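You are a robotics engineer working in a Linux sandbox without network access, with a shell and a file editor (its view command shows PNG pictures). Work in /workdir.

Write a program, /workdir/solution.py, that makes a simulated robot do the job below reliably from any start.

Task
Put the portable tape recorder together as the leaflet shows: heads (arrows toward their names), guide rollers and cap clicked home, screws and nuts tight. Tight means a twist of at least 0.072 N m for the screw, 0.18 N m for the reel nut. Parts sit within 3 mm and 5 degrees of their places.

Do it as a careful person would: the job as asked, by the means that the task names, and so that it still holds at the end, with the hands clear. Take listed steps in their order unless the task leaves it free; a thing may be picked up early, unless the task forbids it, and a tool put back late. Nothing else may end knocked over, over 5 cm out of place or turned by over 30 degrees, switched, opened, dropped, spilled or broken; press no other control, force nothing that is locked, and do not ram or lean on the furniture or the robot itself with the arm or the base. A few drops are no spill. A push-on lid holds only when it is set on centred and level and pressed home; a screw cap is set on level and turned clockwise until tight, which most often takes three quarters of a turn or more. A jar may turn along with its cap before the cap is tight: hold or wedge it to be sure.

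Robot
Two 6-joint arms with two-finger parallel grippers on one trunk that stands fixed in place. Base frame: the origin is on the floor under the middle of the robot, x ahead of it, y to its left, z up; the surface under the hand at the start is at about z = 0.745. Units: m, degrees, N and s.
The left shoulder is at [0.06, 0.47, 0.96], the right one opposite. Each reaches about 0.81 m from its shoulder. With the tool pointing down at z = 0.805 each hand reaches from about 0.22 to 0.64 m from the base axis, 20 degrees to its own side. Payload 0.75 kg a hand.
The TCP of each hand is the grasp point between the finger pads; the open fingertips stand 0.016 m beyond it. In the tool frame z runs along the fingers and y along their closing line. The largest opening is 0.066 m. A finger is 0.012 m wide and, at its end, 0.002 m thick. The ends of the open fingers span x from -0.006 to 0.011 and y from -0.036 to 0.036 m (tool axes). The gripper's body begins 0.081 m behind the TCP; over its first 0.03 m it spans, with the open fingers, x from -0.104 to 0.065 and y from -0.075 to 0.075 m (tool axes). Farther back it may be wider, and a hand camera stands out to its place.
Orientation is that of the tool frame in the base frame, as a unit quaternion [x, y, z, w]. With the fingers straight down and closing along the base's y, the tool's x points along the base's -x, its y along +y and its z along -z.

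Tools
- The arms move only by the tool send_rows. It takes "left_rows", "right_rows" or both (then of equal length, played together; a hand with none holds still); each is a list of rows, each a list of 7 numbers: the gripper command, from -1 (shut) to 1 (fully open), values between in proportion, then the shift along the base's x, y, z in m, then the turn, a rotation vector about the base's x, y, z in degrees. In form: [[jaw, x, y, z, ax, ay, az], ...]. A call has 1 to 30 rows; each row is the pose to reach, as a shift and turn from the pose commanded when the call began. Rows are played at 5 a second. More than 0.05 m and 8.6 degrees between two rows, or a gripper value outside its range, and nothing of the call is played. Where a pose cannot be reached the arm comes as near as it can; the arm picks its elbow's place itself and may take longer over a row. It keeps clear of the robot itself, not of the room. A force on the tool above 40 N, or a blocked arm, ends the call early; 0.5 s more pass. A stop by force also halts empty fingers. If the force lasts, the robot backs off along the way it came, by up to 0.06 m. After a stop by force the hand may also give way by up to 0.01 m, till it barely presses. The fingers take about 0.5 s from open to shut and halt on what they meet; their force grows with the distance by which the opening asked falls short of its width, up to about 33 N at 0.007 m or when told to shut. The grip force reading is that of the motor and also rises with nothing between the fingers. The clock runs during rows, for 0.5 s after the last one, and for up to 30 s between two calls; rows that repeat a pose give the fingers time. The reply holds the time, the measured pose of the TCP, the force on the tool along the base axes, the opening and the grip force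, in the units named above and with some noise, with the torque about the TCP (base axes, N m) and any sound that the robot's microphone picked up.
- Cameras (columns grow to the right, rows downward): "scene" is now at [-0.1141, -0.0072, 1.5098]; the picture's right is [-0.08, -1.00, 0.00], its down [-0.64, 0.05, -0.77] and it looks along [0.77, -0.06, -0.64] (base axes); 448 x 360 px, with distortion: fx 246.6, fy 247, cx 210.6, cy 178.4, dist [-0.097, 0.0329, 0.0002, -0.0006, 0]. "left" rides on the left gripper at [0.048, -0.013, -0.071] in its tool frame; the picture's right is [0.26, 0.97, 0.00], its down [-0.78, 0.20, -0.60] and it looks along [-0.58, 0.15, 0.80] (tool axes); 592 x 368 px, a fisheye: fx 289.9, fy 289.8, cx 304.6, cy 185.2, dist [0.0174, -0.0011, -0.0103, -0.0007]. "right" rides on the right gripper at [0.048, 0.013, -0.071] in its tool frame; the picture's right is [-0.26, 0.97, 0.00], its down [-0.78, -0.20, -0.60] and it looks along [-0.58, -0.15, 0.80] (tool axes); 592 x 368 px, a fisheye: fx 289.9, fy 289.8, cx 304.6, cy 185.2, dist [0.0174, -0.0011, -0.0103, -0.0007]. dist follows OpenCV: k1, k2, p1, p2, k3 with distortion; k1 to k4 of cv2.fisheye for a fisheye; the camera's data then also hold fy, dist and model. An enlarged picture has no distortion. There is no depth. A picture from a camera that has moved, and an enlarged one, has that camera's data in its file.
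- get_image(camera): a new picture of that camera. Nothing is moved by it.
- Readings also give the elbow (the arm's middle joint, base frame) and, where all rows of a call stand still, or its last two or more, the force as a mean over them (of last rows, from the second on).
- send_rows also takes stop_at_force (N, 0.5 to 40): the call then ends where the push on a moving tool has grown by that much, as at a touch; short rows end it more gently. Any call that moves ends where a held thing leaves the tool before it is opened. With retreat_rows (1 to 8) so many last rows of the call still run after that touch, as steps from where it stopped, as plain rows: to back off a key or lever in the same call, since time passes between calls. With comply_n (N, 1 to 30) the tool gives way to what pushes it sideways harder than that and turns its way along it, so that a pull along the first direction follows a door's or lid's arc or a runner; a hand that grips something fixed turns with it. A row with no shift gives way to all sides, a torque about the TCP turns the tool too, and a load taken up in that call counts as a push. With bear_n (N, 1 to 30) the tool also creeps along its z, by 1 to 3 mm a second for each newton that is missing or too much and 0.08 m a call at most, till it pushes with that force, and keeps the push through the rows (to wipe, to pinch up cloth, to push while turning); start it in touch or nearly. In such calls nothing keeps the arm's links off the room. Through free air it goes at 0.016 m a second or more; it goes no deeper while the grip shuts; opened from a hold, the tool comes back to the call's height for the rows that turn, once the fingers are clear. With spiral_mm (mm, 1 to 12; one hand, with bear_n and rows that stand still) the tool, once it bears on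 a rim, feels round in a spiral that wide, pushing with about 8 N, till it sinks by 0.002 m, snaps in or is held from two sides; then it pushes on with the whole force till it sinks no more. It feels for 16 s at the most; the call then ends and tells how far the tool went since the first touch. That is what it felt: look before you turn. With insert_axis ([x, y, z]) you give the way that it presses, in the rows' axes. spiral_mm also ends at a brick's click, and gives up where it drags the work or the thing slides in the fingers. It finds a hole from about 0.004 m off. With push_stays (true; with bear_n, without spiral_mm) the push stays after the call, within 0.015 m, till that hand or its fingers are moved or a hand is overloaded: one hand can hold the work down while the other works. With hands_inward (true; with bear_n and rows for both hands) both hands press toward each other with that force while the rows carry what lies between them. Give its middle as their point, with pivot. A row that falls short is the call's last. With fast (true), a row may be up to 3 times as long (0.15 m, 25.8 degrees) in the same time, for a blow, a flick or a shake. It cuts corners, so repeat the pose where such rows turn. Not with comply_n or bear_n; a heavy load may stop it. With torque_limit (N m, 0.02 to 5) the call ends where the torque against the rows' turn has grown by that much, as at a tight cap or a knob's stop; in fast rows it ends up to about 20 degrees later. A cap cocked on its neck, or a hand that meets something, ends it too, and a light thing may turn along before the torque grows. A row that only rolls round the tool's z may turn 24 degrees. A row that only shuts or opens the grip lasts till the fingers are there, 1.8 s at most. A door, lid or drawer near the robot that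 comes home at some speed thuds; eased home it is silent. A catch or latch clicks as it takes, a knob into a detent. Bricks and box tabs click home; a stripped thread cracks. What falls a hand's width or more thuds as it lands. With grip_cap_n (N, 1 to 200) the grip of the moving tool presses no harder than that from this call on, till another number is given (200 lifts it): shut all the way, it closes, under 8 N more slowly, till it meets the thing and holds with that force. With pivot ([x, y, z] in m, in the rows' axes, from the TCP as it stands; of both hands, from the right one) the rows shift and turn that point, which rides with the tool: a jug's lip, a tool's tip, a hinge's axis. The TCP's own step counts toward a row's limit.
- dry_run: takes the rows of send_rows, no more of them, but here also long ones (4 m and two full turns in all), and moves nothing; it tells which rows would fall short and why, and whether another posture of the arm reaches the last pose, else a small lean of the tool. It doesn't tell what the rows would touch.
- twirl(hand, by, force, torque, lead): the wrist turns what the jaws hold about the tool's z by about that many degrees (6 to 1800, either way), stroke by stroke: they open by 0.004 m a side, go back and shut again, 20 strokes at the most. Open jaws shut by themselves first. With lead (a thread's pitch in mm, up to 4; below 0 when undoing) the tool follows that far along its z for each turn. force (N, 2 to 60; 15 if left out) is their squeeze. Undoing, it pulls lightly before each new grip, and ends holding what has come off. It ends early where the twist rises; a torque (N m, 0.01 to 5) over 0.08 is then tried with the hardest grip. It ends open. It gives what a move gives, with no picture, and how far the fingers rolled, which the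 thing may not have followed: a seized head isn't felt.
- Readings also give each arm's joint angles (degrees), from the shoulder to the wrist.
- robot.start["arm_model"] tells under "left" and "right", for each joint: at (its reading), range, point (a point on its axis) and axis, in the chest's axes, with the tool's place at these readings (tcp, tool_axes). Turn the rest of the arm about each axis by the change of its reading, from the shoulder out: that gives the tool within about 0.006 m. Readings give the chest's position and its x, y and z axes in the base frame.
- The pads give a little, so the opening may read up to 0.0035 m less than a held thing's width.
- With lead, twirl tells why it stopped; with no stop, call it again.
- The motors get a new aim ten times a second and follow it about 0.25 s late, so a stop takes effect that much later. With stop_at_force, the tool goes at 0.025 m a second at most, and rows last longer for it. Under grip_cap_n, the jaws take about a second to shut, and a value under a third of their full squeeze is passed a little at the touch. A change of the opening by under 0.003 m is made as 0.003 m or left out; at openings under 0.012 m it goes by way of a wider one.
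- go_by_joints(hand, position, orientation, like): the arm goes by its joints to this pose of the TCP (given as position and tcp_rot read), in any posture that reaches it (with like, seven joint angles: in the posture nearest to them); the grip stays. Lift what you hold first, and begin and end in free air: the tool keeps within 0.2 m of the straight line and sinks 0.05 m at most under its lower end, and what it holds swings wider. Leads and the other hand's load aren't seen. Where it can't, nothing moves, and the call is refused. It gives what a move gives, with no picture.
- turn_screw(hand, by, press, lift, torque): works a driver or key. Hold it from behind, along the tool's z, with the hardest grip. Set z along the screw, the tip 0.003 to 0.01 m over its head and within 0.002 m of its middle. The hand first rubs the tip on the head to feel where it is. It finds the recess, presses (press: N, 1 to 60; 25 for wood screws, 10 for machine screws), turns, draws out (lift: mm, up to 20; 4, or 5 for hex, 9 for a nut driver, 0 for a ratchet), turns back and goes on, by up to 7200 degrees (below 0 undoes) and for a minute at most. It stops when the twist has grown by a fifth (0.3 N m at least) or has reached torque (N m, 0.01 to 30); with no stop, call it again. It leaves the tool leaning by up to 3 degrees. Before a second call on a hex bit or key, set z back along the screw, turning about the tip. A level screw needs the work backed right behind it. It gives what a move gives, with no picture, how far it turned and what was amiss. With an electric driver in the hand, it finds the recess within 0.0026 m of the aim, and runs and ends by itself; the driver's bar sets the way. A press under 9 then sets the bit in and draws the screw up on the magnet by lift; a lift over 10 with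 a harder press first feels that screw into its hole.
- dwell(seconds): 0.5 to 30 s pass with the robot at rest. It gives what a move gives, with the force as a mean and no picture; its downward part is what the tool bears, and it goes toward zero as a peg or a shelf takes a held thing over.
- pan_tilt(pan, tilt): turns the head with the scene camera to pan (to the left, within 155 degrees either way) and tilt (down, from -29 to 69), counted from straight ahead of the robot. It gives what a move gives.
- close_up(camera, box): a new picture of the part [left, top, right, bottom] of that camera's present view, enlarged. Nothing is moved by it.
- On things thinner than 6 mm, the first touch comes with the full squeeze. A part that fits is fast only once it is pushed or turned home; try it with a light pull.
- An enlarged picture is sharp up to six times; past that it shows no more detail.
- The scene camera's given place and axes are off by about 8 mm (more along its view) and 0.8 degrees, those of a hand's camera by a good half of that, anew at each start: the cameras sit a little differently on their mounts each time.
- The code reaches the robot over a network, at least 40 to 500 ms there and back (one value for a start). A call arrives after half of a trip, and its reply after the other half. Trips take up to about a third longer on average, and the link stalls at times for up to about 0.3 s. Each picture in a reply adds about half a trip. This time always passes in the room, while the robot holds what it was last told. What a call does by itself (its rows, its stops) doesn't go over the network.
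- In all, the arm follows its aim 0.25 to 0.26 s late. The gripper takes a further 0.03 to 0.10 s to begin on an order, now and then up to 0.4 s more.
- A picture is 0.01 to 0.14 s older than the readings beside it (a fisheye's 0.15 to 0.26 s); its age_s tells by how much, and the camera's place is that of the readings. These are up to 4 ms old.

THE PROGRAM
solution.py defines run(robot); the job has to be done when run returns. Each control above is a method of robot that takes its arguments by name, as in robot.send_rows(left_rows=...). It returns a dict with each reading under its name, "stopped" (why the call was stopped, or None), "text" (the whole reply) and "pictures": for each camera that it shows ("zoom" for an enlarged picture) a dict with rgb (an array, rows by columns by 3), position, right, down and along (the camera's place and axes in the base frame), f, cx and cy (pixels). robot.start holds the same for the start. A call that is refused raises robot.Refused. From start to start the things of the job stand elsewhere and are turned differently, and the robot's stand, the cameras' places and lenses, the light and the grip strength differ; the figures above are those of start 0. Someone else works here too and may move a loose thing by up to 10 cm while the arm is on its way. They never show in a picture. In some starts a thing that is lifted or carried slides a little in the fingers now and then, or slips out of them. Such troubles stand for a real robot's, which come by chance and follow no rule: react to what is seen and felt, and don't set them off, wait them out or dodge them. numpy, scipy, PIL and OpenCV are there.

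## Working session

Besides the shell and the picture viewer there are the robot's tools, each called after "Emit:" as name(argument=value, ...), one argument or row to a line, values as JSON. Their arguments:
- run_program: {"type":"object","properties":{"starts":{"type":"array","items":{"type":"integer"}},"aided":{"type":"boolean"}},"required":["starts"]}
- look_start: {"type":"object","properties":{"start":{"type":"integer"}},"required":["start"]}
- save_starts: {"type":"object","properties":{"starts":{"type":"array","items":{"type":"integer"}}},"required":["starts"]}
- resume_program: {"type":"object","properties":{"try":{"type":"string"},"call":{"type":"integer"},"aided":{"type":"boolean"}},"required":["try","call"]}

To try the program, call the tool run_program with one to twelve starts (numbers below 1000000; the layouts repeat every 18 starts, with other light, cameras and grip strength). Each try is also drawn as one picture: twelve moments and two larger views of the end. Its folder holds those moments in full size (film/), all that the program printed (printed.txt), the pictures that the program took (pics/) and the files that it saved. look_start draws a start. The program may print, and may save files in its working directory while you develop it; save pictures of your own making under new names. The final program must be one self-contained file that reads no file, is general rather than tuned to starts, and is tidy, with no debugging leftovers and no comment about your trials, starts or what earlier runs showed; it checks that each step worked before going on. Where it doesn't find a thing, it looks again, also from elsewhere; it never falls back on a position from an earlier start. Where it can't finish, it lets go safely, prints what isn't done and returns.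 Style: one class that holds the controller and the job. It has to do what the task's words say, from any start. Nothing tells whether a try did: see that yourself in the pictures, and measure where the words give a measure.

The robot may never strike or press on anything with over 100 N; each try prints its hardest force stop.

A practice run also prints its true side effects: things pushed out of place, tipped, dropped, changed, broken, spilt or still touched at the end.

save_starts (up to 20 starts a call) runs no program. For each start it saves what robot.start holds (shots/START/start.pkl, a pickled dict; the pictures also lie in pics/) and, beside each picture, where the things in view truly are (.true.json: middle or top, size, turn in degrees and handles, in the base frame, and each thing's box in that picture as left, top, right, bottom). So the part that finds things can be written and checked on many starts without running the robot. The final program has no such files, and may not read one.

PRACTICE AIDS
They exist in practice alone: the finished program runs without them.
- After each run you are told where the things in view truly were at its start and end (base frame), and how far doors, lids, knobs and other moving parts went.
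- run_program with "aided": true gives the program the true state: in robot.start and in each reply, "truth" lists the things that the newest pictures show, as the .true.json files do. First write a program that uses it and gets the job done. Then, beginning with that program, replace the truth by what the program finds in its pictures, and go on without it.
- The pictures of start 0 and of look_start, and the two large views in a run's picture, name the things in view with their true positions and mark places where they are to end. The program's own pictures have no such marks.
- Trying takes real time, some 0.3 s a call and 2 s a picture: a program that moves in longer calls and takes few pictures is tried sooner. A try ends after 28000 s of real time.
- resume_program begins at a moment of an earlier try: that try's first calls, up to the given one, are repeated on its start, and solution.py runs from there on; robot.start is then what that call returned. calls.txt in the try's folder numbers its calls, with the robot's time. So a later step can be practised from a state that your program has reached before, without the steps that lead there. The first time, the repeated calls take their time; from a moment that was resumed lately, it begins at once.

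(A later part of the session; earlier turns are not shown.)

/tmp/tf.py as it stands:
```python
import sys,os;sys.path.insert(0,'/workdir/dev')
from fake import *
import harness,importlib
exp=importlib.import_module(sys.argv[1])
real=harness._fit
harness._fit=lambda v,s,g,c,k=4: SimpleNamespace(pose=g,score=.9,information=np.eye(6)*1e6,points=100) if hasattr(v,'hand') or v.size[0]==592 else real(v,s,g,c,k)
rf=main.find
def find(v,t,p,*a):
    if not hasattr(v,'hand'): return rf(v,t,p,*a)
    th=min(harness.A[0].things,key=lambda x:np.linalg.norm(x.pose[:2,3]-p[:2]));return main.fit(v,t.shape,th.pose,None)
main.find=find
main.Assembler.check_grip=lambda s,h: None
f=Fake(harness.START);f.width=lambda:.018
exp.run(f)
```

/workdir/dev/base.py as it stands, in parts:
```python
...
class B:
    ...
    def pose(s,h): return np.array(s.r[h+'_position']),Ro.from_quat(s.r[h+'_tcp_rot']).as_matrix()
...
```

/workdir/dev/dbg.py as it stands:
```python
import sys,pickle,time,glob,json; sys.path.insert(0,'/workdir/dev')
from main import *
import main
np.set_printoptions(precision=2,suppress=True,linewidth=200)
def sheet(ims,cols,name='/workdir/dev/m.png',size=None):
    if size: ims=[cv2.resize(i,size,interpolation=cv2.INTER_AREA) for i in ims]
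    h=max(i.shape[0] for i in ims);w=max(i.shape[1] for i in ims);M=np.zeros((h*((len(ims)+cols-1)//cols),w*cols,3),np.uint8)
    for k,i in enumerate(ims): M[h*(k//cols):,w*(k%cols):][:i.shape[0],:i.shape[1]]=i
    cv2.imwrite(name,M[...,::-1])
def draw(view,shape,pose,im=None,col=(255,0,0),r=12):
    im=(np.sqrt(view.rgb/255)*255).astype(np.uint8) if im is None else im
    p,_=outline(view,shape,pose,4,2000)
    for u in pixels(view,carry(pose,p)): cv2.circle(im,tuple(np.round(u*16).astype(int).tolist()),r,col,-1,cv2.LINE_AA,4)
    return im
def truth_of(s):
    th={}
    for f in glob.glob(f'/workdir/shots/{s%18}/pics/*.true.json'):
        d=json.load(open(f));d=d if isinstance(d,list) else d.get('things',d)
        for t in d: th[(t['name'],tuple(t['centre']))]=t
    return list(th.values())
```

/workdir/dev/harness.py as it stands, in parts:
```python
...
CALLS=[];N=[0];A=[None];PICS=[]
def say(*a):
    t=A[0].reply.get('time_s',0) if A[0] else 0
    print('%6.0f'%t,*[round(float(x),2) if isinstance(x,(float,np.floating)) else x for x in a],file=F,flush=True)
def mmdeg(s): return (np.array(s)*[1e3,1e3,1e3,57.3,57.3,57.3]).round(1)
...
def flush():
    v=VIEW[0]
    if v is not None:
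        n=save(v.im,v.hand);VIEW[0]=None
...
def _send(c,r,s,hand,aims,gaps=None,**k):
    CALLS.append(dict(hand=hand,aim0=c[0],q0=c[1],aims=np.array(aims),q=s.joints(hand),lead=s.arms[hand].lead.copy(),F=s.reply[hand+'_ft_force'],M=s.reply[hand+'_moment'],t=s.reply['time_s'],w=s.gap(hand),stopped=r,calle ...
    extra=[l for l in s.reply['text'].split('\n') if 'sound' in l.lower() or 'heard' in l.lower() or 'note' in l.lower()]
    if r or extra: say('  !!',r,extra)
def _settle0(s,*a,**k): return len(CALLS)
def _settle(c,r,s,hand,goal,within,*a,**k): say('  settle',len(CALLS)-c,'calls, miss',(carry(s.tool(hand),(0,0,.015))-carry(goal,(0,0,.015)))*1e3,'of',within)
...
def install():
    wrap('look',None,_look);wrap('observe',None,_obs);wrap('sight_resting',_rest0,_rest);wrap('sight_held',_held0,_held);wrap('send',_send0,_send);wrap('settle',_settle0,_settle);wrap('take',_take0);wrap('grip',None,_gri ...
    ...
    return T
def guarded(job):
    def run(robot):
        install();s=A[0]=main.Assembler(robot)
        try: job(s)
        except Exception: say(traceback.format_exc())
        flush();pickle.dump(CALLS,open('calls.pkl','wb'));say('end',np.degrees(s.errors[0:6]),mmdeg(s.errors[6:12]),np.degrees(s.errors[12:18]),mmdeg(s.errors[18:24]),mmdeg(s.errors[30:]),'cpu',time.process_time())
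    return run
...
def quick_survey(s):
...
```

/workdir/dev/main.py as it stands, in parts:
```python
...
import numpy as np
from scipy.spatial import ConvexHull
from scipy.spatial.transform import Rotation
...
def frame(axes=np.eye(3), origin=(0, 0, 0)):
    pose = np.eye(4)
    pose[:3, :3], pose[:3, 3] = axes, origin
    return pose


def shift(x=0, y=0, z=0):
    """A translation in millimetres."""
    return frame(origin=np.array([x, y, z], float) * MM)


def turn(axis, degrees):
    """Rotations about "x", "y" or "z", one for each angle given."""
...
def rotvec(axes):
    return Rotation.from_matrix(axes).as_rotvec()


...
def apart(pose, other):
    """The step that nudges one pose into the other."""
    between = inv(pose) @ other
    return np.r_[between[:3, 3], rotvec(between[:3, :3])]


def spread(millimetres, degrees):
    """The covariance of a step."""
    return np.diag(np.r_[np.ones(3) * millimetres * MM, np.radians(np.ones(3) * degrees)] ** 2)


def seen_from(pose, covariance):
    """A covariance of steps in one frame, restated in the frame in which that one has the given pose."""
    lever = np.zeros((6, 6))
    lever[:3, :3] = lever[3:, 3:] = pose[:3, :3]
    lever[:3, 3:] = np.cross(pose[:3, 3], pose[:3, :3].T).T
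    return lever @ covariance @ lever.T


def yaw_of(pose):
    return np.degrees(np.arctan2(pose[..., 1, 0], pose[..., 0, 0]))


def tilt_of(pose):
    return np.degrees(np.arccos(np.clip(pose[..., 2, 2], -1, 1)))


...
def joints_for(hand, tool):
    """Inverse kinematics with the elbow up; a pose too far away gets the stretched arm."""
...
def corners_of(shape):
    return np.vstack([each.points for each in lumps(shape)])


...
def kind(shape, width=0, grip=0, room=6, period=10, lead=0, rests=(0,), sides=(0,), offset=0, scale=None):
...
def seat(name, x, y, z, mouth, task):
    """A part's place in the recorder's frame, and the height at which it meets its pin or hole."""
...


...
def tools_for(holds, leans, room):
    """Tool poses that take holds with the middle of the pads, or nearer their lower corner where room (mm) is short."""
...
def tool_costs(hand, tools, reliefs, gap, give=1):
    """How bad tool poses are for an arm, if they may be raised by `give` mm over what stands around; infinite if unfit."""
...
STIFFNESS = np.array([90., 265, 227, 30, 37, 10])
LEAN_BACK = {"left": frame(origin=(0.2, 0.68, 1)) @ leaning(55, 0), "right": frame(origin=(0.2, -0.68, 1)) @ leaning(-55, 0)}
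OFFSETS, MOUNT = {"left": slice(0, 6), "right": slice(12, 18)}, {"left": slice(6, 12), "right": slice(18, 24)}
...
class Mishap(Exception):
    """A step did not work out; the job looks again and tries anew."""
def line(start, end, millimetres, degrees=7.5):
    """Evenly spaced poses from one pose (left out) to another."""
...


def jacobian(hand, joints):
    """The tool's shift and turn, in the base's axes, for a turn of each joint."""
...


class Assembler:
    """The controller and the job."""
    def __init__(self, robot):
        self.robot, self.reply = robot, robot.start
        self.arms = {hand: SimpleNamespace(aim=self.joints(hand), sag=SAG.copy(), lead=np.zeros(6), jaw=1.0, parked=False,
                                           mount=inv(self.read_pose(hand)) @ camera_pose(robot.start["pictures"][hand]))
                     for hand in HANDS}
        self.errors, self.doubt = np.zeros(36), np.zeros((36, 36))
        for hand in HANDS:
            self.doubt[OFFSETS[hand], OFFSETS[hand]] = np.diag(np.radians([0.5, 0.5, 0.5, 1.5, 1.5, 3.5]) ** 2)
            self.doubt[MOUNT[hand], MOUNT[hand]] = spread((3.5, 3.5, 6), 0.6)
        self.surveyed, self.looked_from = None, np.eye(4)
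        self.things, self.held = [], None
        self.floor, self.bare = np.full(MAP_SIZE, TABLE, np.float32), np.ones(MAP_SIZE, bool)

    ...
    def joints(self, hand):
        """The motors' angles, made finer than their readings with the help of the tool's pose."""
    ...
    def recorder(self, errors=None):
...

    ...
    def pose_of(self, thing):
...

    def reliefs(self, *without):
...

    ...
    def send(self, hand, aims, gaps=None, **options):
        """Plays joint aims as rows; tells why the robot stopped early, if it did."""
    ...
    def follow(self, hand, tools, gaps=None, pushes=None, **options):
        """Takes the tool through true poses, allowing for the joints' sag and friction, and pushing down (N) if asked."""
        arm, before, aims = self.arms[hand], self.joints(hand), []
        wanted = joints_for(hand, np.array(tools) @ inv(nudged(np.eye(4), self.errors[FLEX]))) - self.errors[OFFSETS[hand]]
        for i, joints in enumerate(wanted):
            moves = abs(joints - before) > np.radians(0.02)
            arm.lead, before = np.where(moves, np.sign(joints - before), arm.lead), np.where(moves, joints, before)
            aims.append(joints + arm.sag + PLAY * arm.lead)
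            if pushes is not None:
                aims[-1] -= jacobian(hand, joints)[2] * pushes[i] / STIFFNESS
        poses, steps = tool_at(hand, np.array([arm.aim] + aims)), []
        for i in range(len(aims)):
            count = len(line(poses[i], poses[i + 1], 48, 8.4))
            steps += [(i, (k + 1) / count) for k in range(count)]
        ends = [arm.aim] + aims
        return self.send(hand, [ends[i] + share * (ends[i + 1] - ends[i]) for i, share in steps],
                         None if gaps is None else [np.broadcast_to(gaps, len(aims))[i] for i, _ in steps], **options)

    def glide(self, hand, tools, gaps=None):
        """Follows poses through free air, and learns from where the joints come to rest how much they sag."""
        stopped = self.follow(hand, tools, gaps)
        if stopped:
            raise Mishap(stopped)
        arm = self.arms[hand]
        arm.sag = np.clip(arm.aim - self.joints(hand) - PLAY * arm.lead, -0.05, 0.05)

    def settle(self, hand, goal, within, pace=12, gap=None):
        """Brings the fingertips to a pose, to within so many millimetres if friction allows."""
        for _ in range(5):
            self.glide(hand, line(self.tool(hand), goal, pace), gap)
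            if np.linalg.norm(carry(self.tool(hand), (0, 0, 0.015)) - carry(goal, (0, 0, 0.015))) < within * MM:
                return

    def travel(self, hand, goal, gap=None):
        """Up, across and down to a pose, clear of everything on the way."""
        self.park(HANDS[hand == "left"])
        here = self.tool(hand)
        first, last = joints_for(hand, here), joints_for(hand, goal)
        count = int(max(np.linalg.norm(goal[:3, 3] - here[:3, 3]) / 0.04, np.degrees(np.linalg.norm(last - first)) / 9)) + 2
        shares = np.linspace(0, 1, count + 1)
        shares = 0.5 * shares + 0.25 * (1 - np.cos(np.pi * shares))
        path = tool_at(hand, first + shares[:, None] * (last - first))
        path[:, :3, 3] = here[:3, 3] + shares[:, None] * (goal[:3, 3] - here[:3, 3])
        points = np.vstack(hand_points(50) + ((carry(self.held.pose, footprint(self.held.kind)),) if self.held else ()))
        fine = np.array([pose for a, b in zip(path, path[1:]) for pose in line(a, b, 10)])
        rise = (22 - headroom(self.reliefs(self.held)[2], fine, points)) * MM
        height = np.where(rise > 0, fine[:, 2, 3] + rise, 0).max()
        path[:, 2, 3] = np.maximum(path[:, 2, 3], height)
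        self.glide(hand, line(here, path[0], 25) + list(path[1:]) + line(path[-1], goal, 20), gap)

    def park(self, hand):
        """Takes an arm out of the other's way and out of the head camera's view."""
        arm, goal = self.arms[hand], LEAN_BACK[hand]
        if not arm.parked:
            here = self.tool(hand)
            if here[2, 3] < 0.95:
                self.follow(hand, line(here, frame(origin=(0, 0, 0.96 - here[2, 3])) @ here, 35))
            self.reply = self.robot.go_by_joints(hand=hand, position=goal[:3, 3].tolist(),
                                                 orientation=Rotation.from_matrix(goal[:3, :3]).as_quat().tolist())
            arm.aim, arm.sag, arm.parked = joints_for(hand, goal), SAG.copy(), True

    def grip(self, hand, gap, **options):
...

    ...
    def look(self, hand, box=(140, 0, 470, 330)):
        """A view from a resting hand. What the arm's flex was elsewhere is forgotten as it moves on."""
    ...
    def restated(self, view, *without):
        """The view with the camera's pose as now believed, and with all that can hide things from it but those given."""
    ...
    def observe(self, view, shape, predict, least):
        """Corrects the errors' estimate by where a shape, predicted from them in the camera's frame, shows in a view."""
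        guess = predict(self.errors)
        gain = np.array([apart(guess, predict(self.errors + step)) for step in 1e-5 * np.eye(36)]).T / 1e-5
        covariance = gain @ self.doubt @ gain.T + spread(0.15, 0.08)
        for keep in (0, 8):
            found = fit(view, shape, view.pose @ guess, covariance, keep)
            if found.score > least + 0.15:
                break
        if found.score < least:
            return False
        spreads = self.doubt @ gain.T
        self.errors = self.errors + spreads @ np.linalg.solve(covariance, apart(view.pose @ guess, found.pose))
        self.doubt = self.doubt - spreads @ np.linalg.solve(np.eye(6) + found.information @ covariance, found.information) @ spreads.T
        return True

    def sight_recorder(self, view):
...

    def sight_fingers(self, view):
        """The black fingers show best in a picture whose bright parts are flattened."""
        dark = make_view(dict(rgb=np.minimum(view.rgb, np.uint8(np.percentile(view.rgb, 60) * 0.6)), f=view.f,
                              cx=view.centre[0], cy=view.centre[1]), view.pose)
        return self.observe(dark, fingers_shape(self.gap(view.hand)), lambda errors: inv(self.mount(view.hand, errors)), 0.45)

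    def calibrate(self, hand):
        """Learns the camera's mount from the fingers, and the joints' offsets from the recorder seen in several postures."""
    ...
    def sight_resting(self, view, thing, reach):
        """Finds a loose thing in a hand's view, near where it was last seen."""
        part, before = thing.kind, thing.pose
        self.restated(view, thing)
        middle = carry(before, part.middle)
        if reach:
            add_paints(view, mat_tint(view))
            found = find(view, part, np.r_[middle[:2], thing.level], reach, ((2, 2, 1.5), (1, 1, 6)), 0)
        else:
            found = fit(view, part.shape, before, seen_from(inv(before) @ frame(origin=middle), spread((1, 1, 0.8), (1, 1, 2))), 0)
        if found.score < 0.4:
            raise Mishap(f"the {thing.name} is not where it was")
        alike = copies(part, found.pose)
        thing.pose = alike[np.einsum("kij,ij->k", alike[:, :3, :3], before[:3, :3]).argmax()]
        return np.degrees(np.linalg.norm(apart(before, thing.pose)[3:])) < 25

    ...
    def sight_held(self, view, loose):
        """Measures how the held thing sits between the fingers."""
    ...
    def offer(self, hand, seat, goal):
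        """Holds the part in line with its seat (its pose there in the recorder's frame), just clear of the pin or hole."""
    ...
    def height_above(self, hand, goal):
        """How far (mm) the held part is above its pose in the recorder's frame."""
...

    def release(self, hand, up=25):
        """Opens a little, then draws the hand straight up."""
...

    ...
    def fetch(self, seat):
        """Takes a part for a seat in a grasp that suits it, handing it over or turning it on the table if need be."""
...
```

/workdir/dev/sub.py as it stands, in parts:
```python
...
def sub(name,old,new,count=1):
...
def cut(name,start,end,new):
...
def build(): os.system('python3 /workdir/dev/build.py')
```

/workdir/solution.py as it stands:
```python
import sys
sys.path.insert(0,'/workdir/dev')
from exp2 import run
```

```bash
cd /workdir/dev; python3 - <<'E'
from sub import *
sub('a_geom','from scipy.spatial import ConvexHull','from scipy.optimize import lsq_linear\nfrom scipy.spatial import ConvexHull')
cut('e_robot','PLAY = ','LEAN_BACK','''LAG = np.radians([[-0.2, -1.6, -0.55, -0.12, -0.3, -0.12], [0.2, -0.5, -0.1, 0.12, -0.05, 0.12]])
STIFFNESS = np.array([100, 255, 180, 60, 110, 15])
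TIP = shift(z=15)
''')
sub('e_robot','sag=SAG.copy(), lead=np.zeros(6),','lag=LAG.copy(), rising=np.ones(6, bool),')
sub('e_robot','arm.aim, arm.sag, arm.parked = joints_for(hand, goal), SAG.copy(), True','arm.aim, arm.lag, arm.parked = joints_for(hand, goal), LAG.copy(), True')
sub('e_robot','''            moves = abs(joints - before) > np.radians(0.02)
            arm.lead, before = np.where(moves, np.sign(joints - before), arm.lead), np.where(moves, joints, before)
            aims.append(joints + arm.sag + PLAY * arm.lead)
''','''            moves = abs(joints - before) > np.radians(0.12)
            arm.rising, before = np.where(moves, joints > before, arm.rising), np.where(moves, joints, before)
            aims.append(joints + np.where(arm.rising, arm.lag[1], arm.lag[0]))
''')
cut('e_robot','    def glide(','    def travel(','''    def glide(self, hand, tools, gaps=None):
        """Follows poses through free air."""
        stopped = self.follow(hand, tools, gaps)
        if stopped:
            raise Mishap(stopped)
        self.learn_lag(hand)

    def learn_lag(self, hand):
        """Notes how far the joints rest behind their aims. Only the shoulder's lag is learnt for each direction apart."""
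        arm = self.arms[hand]
        change = arm.aim - self.joints(hand) - np.where(arm.rising, arm.lag[1], arm.lag[0])
        arm.lag += change
        arm.lag[int(not arm.rising[1]), 1] -= change[1]

    def nudge(self, hand, goal):
        """A small step toward a pose. The large joints, which have much play, do not turn back; the wrist makes up for them."""
        arm, tool = self.arms[hand], self.tool(hand)
        gain, tip = jacobian(hand, self.joints(hand)), (tool @ TIP)[:3, 3]
        gain[:3] += np.cross(gain[3:].T, tip - tool[:3, 3]).T
        miss = np.r_[(goal @ TIP)[:3, 3] - tip, rotvec(goal[:3, :3] @ tool[:3, :3].T)]
        weights, large = np.array([1000, 1000, 800, 50, 50, 30]), np.arange(6) < 3
        bounds = np.where(large & arm.rising, 0, -1), np.where(large & ~arm.rising, 0, 1)
        step = 0.85 * lsq_linear(np.vstack([gain * weights[:, None], 40 * np.eye(6)]), np.r_[miss * weights, np.zeros(6)], bounds).x
        back = ~large & (abs(step) > np.radians(0.05)) & ((step > 0) != arm.rising)
        arm.rising = arm.rising ^ back
        stopped = self.send(hand, [arm.aim + step + 0.6 * back * np.sign(step) * (arm.lag[1] - arm.lag[0])])
        if stopped:
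            raise Mishap(stopped)

    def settle(self, hand, goal, within, pace=12, gap=None):
        """Brings the fingertips down to a pose, to within so many millimetres if friction allows."""
        for _ in range(2):
            step = apart(self.tool(hand), goal)
            if np.linalg.norm(step[:3]) > 4.5 * MM or np.linalg.norm(step[3:]) > np.radians(1.5) or gap:
                above = shift(z=1.5) @ goal
                detour = [shift(z=5) @ above] if self.tool(hand)[2, 3] < above[2, 3] + MM else []
                self.glide(hand, line(self.tool(hand), (detour + [above])[0], pace) + [above] * len(detour), gap)
            gap = None
            for _ in range(6):
                miss = ((self.tool(hand) - goal) @ TIP)[:3, 3] / MM
                if np.hypot(*miss[:2]) < within and abs(miss[2]) < 1.5 * within:
                    self.learn_lag(hand)
                    return
                self.nudge(hand, goal)
            self.learn_lag(hand)

''')
cut('e_robot','        for keep in (0, 8):','        if found.score < least:','''        found = fit(view, shape, view.pose @ guess, covariance, 8 * (np.trace(covariance[3:, 3:]) > np.radians(0.75) ** 2))
        if found.score < 0.7:
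            found = fit(view, shape, view.pose @ guess, 2 * covariance, 8)
''')
sub('e_robot','errors)), 0.45)','errors)), 0.8)')
sub('e_robot','''            found = find(view, part, np.r_[middle[:2], thing.level], reach, ((2, 2, 1.5), (1, 1, 6)), 0)
''','''            found = find(view, part, np.r_[middle[:2], thing.level], reach, ((2, 2, 1.5), (1, 1, 6)), 0)
            if part.radius > 0.05:
                found = fit(view, part.shape, before, seen_from(inv(before) @ frame(origin=middle), spread((5, 5, 1.5), (1, 1, 4))), 6)
''')
H='/workdir/dev/harness.py'
sub(H,"lead=s.arms[hand].lead.copy()","lead=s.arms[hand].rising.copy()")
cut(H,"    extra=[","def _settle0","    if r: say('  !!',r[:150])\n")
cut(H,"def guarded(job):",None,'''class Counting:
    def __init__(s,robot): s.r=robot;s.n=0;s.start=robot.start;s.Refused=getattr(robot,'Refused',Exception)
    def __getattr__(s,name):
        f=getattr(s.r,name)
        def g(**k):
            r=f(**k);s.n+=1
            if name!='close_up':
                extra=[l for l in r.get('text','').split('\\n') if l and not l.startswith(('time_s','left_','right_','chest','head pan','left joints allow','right joints allow','stopped in'))]
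                if extra: say('  ##',s.n,extra)
            return r
        return g
def dump(s):
    d={k:v for k,v in s.__dict__.items() if k not in('robot','floor','bare','reply')};d['bare']=np.packbits(s.bare);d['floor']=cv2.imencode('.png',np.uint8(((s.floor-TABLE)*1e3).round().clip(0,255)))[1]
    kinds=[t.kind for t in s.things]
    for t in s.things: t.kind=None
    pickle.dump(d,open('state%04d.pkl'%s.robot.n,'wb'))
    for t,k in zip(s.things,kinds): t.kind=k
    say('state at call',s.robot.n)
def restore(s,path):
    d=pickle.load(open(path,'rb'));s.__dict__.update(d);s.bare=np.unpackbits(d['bare'])[:MAP_SIZE[0]*MAP_SIZE[1]].reshape(MAP_SIZE)>0;s.floor=np.float32(cv2.imdecode(d['floor'],0)*MM+TABLE)
    s.robot.n=int(path[-8:-4])
    for t in s.things:
        t.kind={**KINDS,**CLUTTER}[t.name]
        if t.seat: t.seat=min(LEAFLET,key=lambda x:(x.name!=t.name)+abs(x.pose-t.seat.pose).sum())
def guarded(job):
    def run(robot):
        install();robot=Counting(robot)
        if 'left' not in robot.start.get('pictures',{}) or 'right' not in robot.start['pictures']:
            s=object.__new__(main.Assembler);s.robot=robot;s.reply=robot.start
        else: s=main.Assembler(robot)
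        A[0]=s
        try: job(s)
        except Exception: say(traceback.format_exc())
        flush();pickle.dump(CALLS,open('calls.pkl','wb'));say('end',np.degrees(s.errors[0:6]),mmdeg(s.errors[6:12]),np.degrees(s.errors[12:18]),mmdeg(s.errors[18:24]),mmdeg(s.errors[30:]),'cpu',time.process_time())
    return run
''')
build()
E
cat > exp3.py <<'E'
from harness import *
def seen(s,hand,thing,back=True):
    v=s.look(hand);s.sight_recorder(v);s.restated(v,thing);f=fit(v,thing.kind.shape,s.pose_of(thing),spread(2,(2,2,6)),3)
    draw(v,thing.kind.shape,f.pose,v.im,(0,255,0),9);thing.pose=inv(s.recorder())@f.pose;say('  RESULT',f.score,thing.pose[:3,3]*1e3,yaw_of(thing.pose),tilt_of(f.pose))
def insert(s,seat):
    say('=====',seat.name)
    hand,goal=s.fetch(seat);tool,clear=s.offer(hand,seat,goal);thing=s.held;dump(s)
    def rep(tag): say(' ',tag,'off',((s.tool(hand)@thing.pose)[:3,3]-(s.recorder()@goal)[:3,3])*1e3,'tilt',tilt_of(s.tool(hand)@thing.pose),'F',s.reply[hand+'_ft_force'])
    for i in range(9):
        h=s.height_above(hand,goal);s.nudge(hand,tool(h-1.2));rep('step')
    for p in (6,12,18,24):
        h=s.height_above(hand,goal)
        if h<2.5: break
        s.follow(hand,[tool(max(h-.5,0))]*2,pushes=[p]*2);rep('push %d'%p)
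    s.follow(hand,[tool(s.height_above(hand,goal))]*2);rep('eased')
    v=s.look(hand);s.sight_held(v,True);s.sight_recorder(v);rep('seen')
    s.release(hand);thing.pose=inv(s.recorder())@thing.pose;thing.seat=seat
    seen(s,hand,thing);dump(s)
    if seat.task=='click':
        top=corners_of(thing.kind.shape)[:,2].max();P=s.pose_of(thing)@shift(z=top/MM);gap=0 if 'guide' not in seat.name else 14
        opts=tools_for((frame(origin=P[:3,3])@turn('z',np.arange(0,360,10)))[:,None],LEANS,0.01);c=tool_costs(hand,shift(z=2)@opts,s.reliefs(),gap);T=opts.reshape(-1,4,4)[c.argmin()];say('press tilt',180-tilt_of(T))
        s.travel(hand,shift(z=12)@T,gap);s.settle(hand,shift(z=2)@T,.7)
        for p in (0,5,10,15,20,25,30,34,38):
            r=s.follow(hand,[T]*2,pushes=[p]*2);say('  press',p,(s.tool(hand)[:3,3]-T[:3,3])*1e3,s.reply[hand+'_ft_force'])
            if r: break
        s.follow(hand,[T,shift(z=10)@T,shift(z=25)@T@shift(z=-10)],[gap,gap,50]);s.grip(hand,50);seen(s,hand,thing);dump(s)
def job(s):
    quick_survey(s)
    s.calibrate('left');dump(s)
    for i in [1,9]:
        insert(s,LEAFLET[i])
run=guarded(job)
E
sed -i 's/exp2/exp3/' ../solution.py; cd /tmp/f_start5; python3 /tmp/tf.py exp3;  grep "MISH\|Error\|File\|==" log.txt
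```

```text
  File "/workdir/dev/harness.py", line 89, in run
  File "/workdir/dev/exp3.py", line 28, in job
NameError: name 'quick_survey' is not defined
```

```bash
cd /workdir; ls; wc -l dev/src/*.py dev/*.py; cat dev/harness.py
```

```text
dev
pics
runs
shots
solution.py
start0
   159 dev/src/a_geom.py
   249 dev/src/b_shapes.py
   367 dev/src/c_vision.py
   121 dev/src/d_plan.py
   392 dev/src/e_robot.py
    56 dev/ba.py
    59 dev/base.py
     2 dev/build.py
    20 dev/dbg.py
    27 dev/exp1.py
    18 dev/exp2.py
    32 dev/exp3.py
    44 dev/exp_old.py
    21 dev/fake.py
    92 dev/harness.py
  1288 dev/main.py
     9 dev/mont.py
    10 dev/sub.py
    25 dev/t_arm.py
    13 dev/t_col.py
    20 dev/t_ctl.py
    17 dev/t_fing.py
    20 dev/t_grip.py
     8 dev/t_lay.py
    15 dev/t_mos.py
    64 dev/t_parts.py
    42 dev/t_rec.py
    16 dev/t_rec2.py
    15 dev/t_surv.py
   177 dev/vis.py
  3398 total
"""dev only: logging wrappers round the program"""
import os,traceback
from dbg import *
START=int(os.getcwd().split('start')[-1]) if 'start' in os.getcwd() else -1
F=open('log.txt','w') if START>=0 else sys.stdout
CALLS=[];N=[0];A=[None];PICS=[]
def say(*a):
    t=A[0].reply.get('time_s',0) if A[0] else 0
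    print('%6.0f'%t,*[round(float(x),2) if isinstance(x,(float,np.floating)) else x for x in a],file=F,flush=True)
def mmdeg(s): return (np.array(s)*[1e3,1e3,1e3,57.3,57.3,57.3]).round(1)
def save(im,tag):
    N[0]+=1;n=f'v{N[0]:03d}_{tag}.jpg'.replace(' ','_');cv2.imwrite(n,im[...,::-1],[1,88]);return n
def wrap(name,before=None,after=None,cls=None):
    cls=cls or main.Assembler;f=getattr(cls,name)
    def g(*a,**k):
        c=before(*a,**k) if before else None
        r=f(*a,**k)
        if after: after(c,r,*a,**k)
        return r
    setattr(cls,name,g)
FITS=[];VIEW=[None]
def flush():
    v=VIEW[0]
    if v is not None:
        n=save(v.im,v.hand);VIEW[0]=None
def _look(c,v,s,*a,**k):
    flush();v.im=(np.sqrt(v.rgb/255)*255).astype(np.uint8);VIEW[0]=v;say('look',v.hand,'-> v%03d'%(N[0]+1))
    pickle.dump(dict(rgb=v.rgb,f=v.f,cx=v.centre[0],cy=v.centre[1],pose=v.pose,tool=s.tool(v.hand),gap=s.gap(v.hand),rec=s.recorder(),things=[(t.name,t.pose,bool(t.seat),t is s.held) for t in s.things]),open('v%03d.pkl'%(N[0]+1),'wb'))
_fit=main.fit
def fit_(view,shape,guess,cov,keep=4):
    t=time.process_time();r=_fit(view,shape,guess,cov,keep);FITS.append((r,mmdeg(apart(guess,r.pose)),time.process_time()-t));return r
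main.fit=fit_
def _obs(c,r,s,view,shape,predict,least):
    f,d,t=FITS[-1];say('  rec' if shape is RECORDER.shape else '  fingers',r,f.score,f.points,d,'%.1fs'%t)
    draw(view,shape,view.pose@predict(s.errors),VIEW[0].im,(255,0,0) if r else (255,0,255),9)
def _rest0(s,view,thing,reach): return thing.pose.copy()
def _rest(c,r,s,view,thing,reach):
    f=max(FITS[-5 if reach else -1:],key=lambda f:-np.linalg.norm(f[0].pose[:3,3]-thing.pose[:3,3]))[0]
    say('  rest',thing.name,r,f.score,'moved',(carry(thing.pose,thing.kind.middle)-carry(c,thing.kind.middle))*1e3,'at',carry(thing.pose,thing.kind.middle)*1e3,'tilt',tilt_of(thing.pose));draw(view,thing.kind.shape,thing.pose,view.im,(0,255,0),9)
def _held0(s,view,*a): return s.held.pose.copy()
def _held(c,r,s,view,*a):
    f=FITS[-1][0];h=s.held;g=(0,0,h.kind.grip*MM)
    say('  held',f.score,'grip at',carry(h.pose,g)*1e3,'slid',(carry(h.pose,g)-carry(c,g))*1e3,np.degrees(rotvec(h.pose[:3,:3]@c[:3,:3].T)).round(1),'gap',s.gap(view.hand));draw(view,h.kind.shape,s.tool(view.hand)@h.pose,view.im,(0,255,0),9)
def _send0(s,hand,*a,**k): return s.arms[hand].aim.copy(),s.joints(hand)
def _send(c,r,s,hand,aims,gaps=None,**k):
    CALLS.append(dict(hand=hand,aim0=c[0],q0=c[1],aims=np.array(aims),q=s.joints(hand),lead=s.arms[hand].rising.copy(),F=s.reply[hand+'_ft_force'],M=s.reply[hand+'_moment'],t=s.reply['time_s'],w=s.gap(hand),stopped=r,caller=traceback.extract_stack()[-4].name))
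    if r: say('  !!',r[:150])
def _settle0(s,*a,**k): return len(CALLS)
def _settle(c,r,s,hand,goal,within,*a,**k): say('  settle',len(CALLS)-c,'calls, miss',(carry(s.tool(hand),(0,0,.015))-carry(goal,(0,0,.015)))*1e3,'of',within)
def _take0(s,thing,leg): say('TAKE',thing.name,leg.hand,'lean',leg.lean,'cost',leg.cost,'rise',leg.rise,'last',leg.last,'end',leg.end[:3,3],round(yaw_of(leg.end)),round(tilt_of(leg.end)))
def _grip(c,r,s,hand,gap,**k): say('  grip',gap,'->',s.gap(hand),s.reply[hand+'_gripper_force'])
def install():
    wrap('look',None,_look);wrap('observe',None,_obs);wrap('sight_resting',_rest0,_rest);wrap('sight_held',_held0,_held);wrap('send',_send0,_send);wrap('settle',_settle0,_settle);wrap('take',_take0);wrap('grip',None,_grip)
def from_truth(s):
    T=truth_of(START);t=[t for t in T if 'tape' in t['name']][0]
    s.surveyed=frame(origin=[*t['centre'][:2],TABLE+DECK])@turn('z',t['yaw'])@shift(0,5.5);s.doubt[PLACE,PLACE]=spread((4,4,1),(.1,.1,1))
    return T
class Counting:
    def __init__(s,robot): s.r=robot;s.n=0;s.start=robot.start;s.Refused=getattr(robot,'Refused',Exception)
    def __getattr__(s,name):
        f=getattr(s.r,name)
        def g(**k):
            r=f(**k);s.n+=1
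            if name!='close_up':
                extra=[l for l in r.get('text','').split('\n') if l and not l.startswith(('time_s','left_','right_','chest','head pan','left joints allow','right joints allow','stopped in'))]
                if extra: say('  ##',s.n,extra)
            return r
        return g
def dump(s):
    d={k:v for k,v in s.__dict__.items() if k not in('robot','floor','bare','reply')};d['bare']=np.packbits(s.bare);d['floor']=cv2.imencode('.png',np.uint8(((s.floor-TABLE)*1e3).round().clip(0,255)))[1]
    kinds=[t.kind for t in s.things]
    for t in s.things: t.kind=None
    pickle.dump(d,open('state%04d.pkl'%s.robot.n,'wb'))
    for t,k in zip(s.things,kinds): t.kind=k
    say('state at call',s.robot.n)
def restore(s,path):
    d=pickle.load(open(path,'rb'));s.__dict__.update(d);s.bare=np.unpackbits(d['bare'])[:MAP_SIZE[0]*MAP_SIZE[1]].reshape(MAP_SIZE)>0;s.floor=np.float32(cv2.imdecode(d['floor'],0)*MM+TABLE)
    s.robot.n=int(path[-8:-4])
    for t in s.things:
        t.kind={**KINDS,**CLUTTER}[t.name]
        if t.seat: t.seat=min(LEAFLET,key=lambda x:(x.name!=t.name)+abs(x.pose-t.seat.pose).sum())
def guarded(job):
    def run(robot):
        install();robot=Counting(robot)
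        if 'left' not in robot.start.get('pictures',{}) or 'right' not in robot.start['pictures']:
            s=object.__new__(main.Assembler);s.robot=robot;s.reply=robot.start
        else: s=main.Assembler(robot)
        A[0]=s
        try: job(s)
        except Exception: say(traceback.format_exc())
        flush();pickle.dump(CALLS,open('calls.pkl','wb'));say('end',np.degrees(s.errors[0:6]),mmdeg(s.errors[6:12]),np.degrees(s.errors[12:18]),mmdeg(s.errors[18:24]),mmdeg(s.errors[30:]),'cpu',time.process_time())
    return run
```

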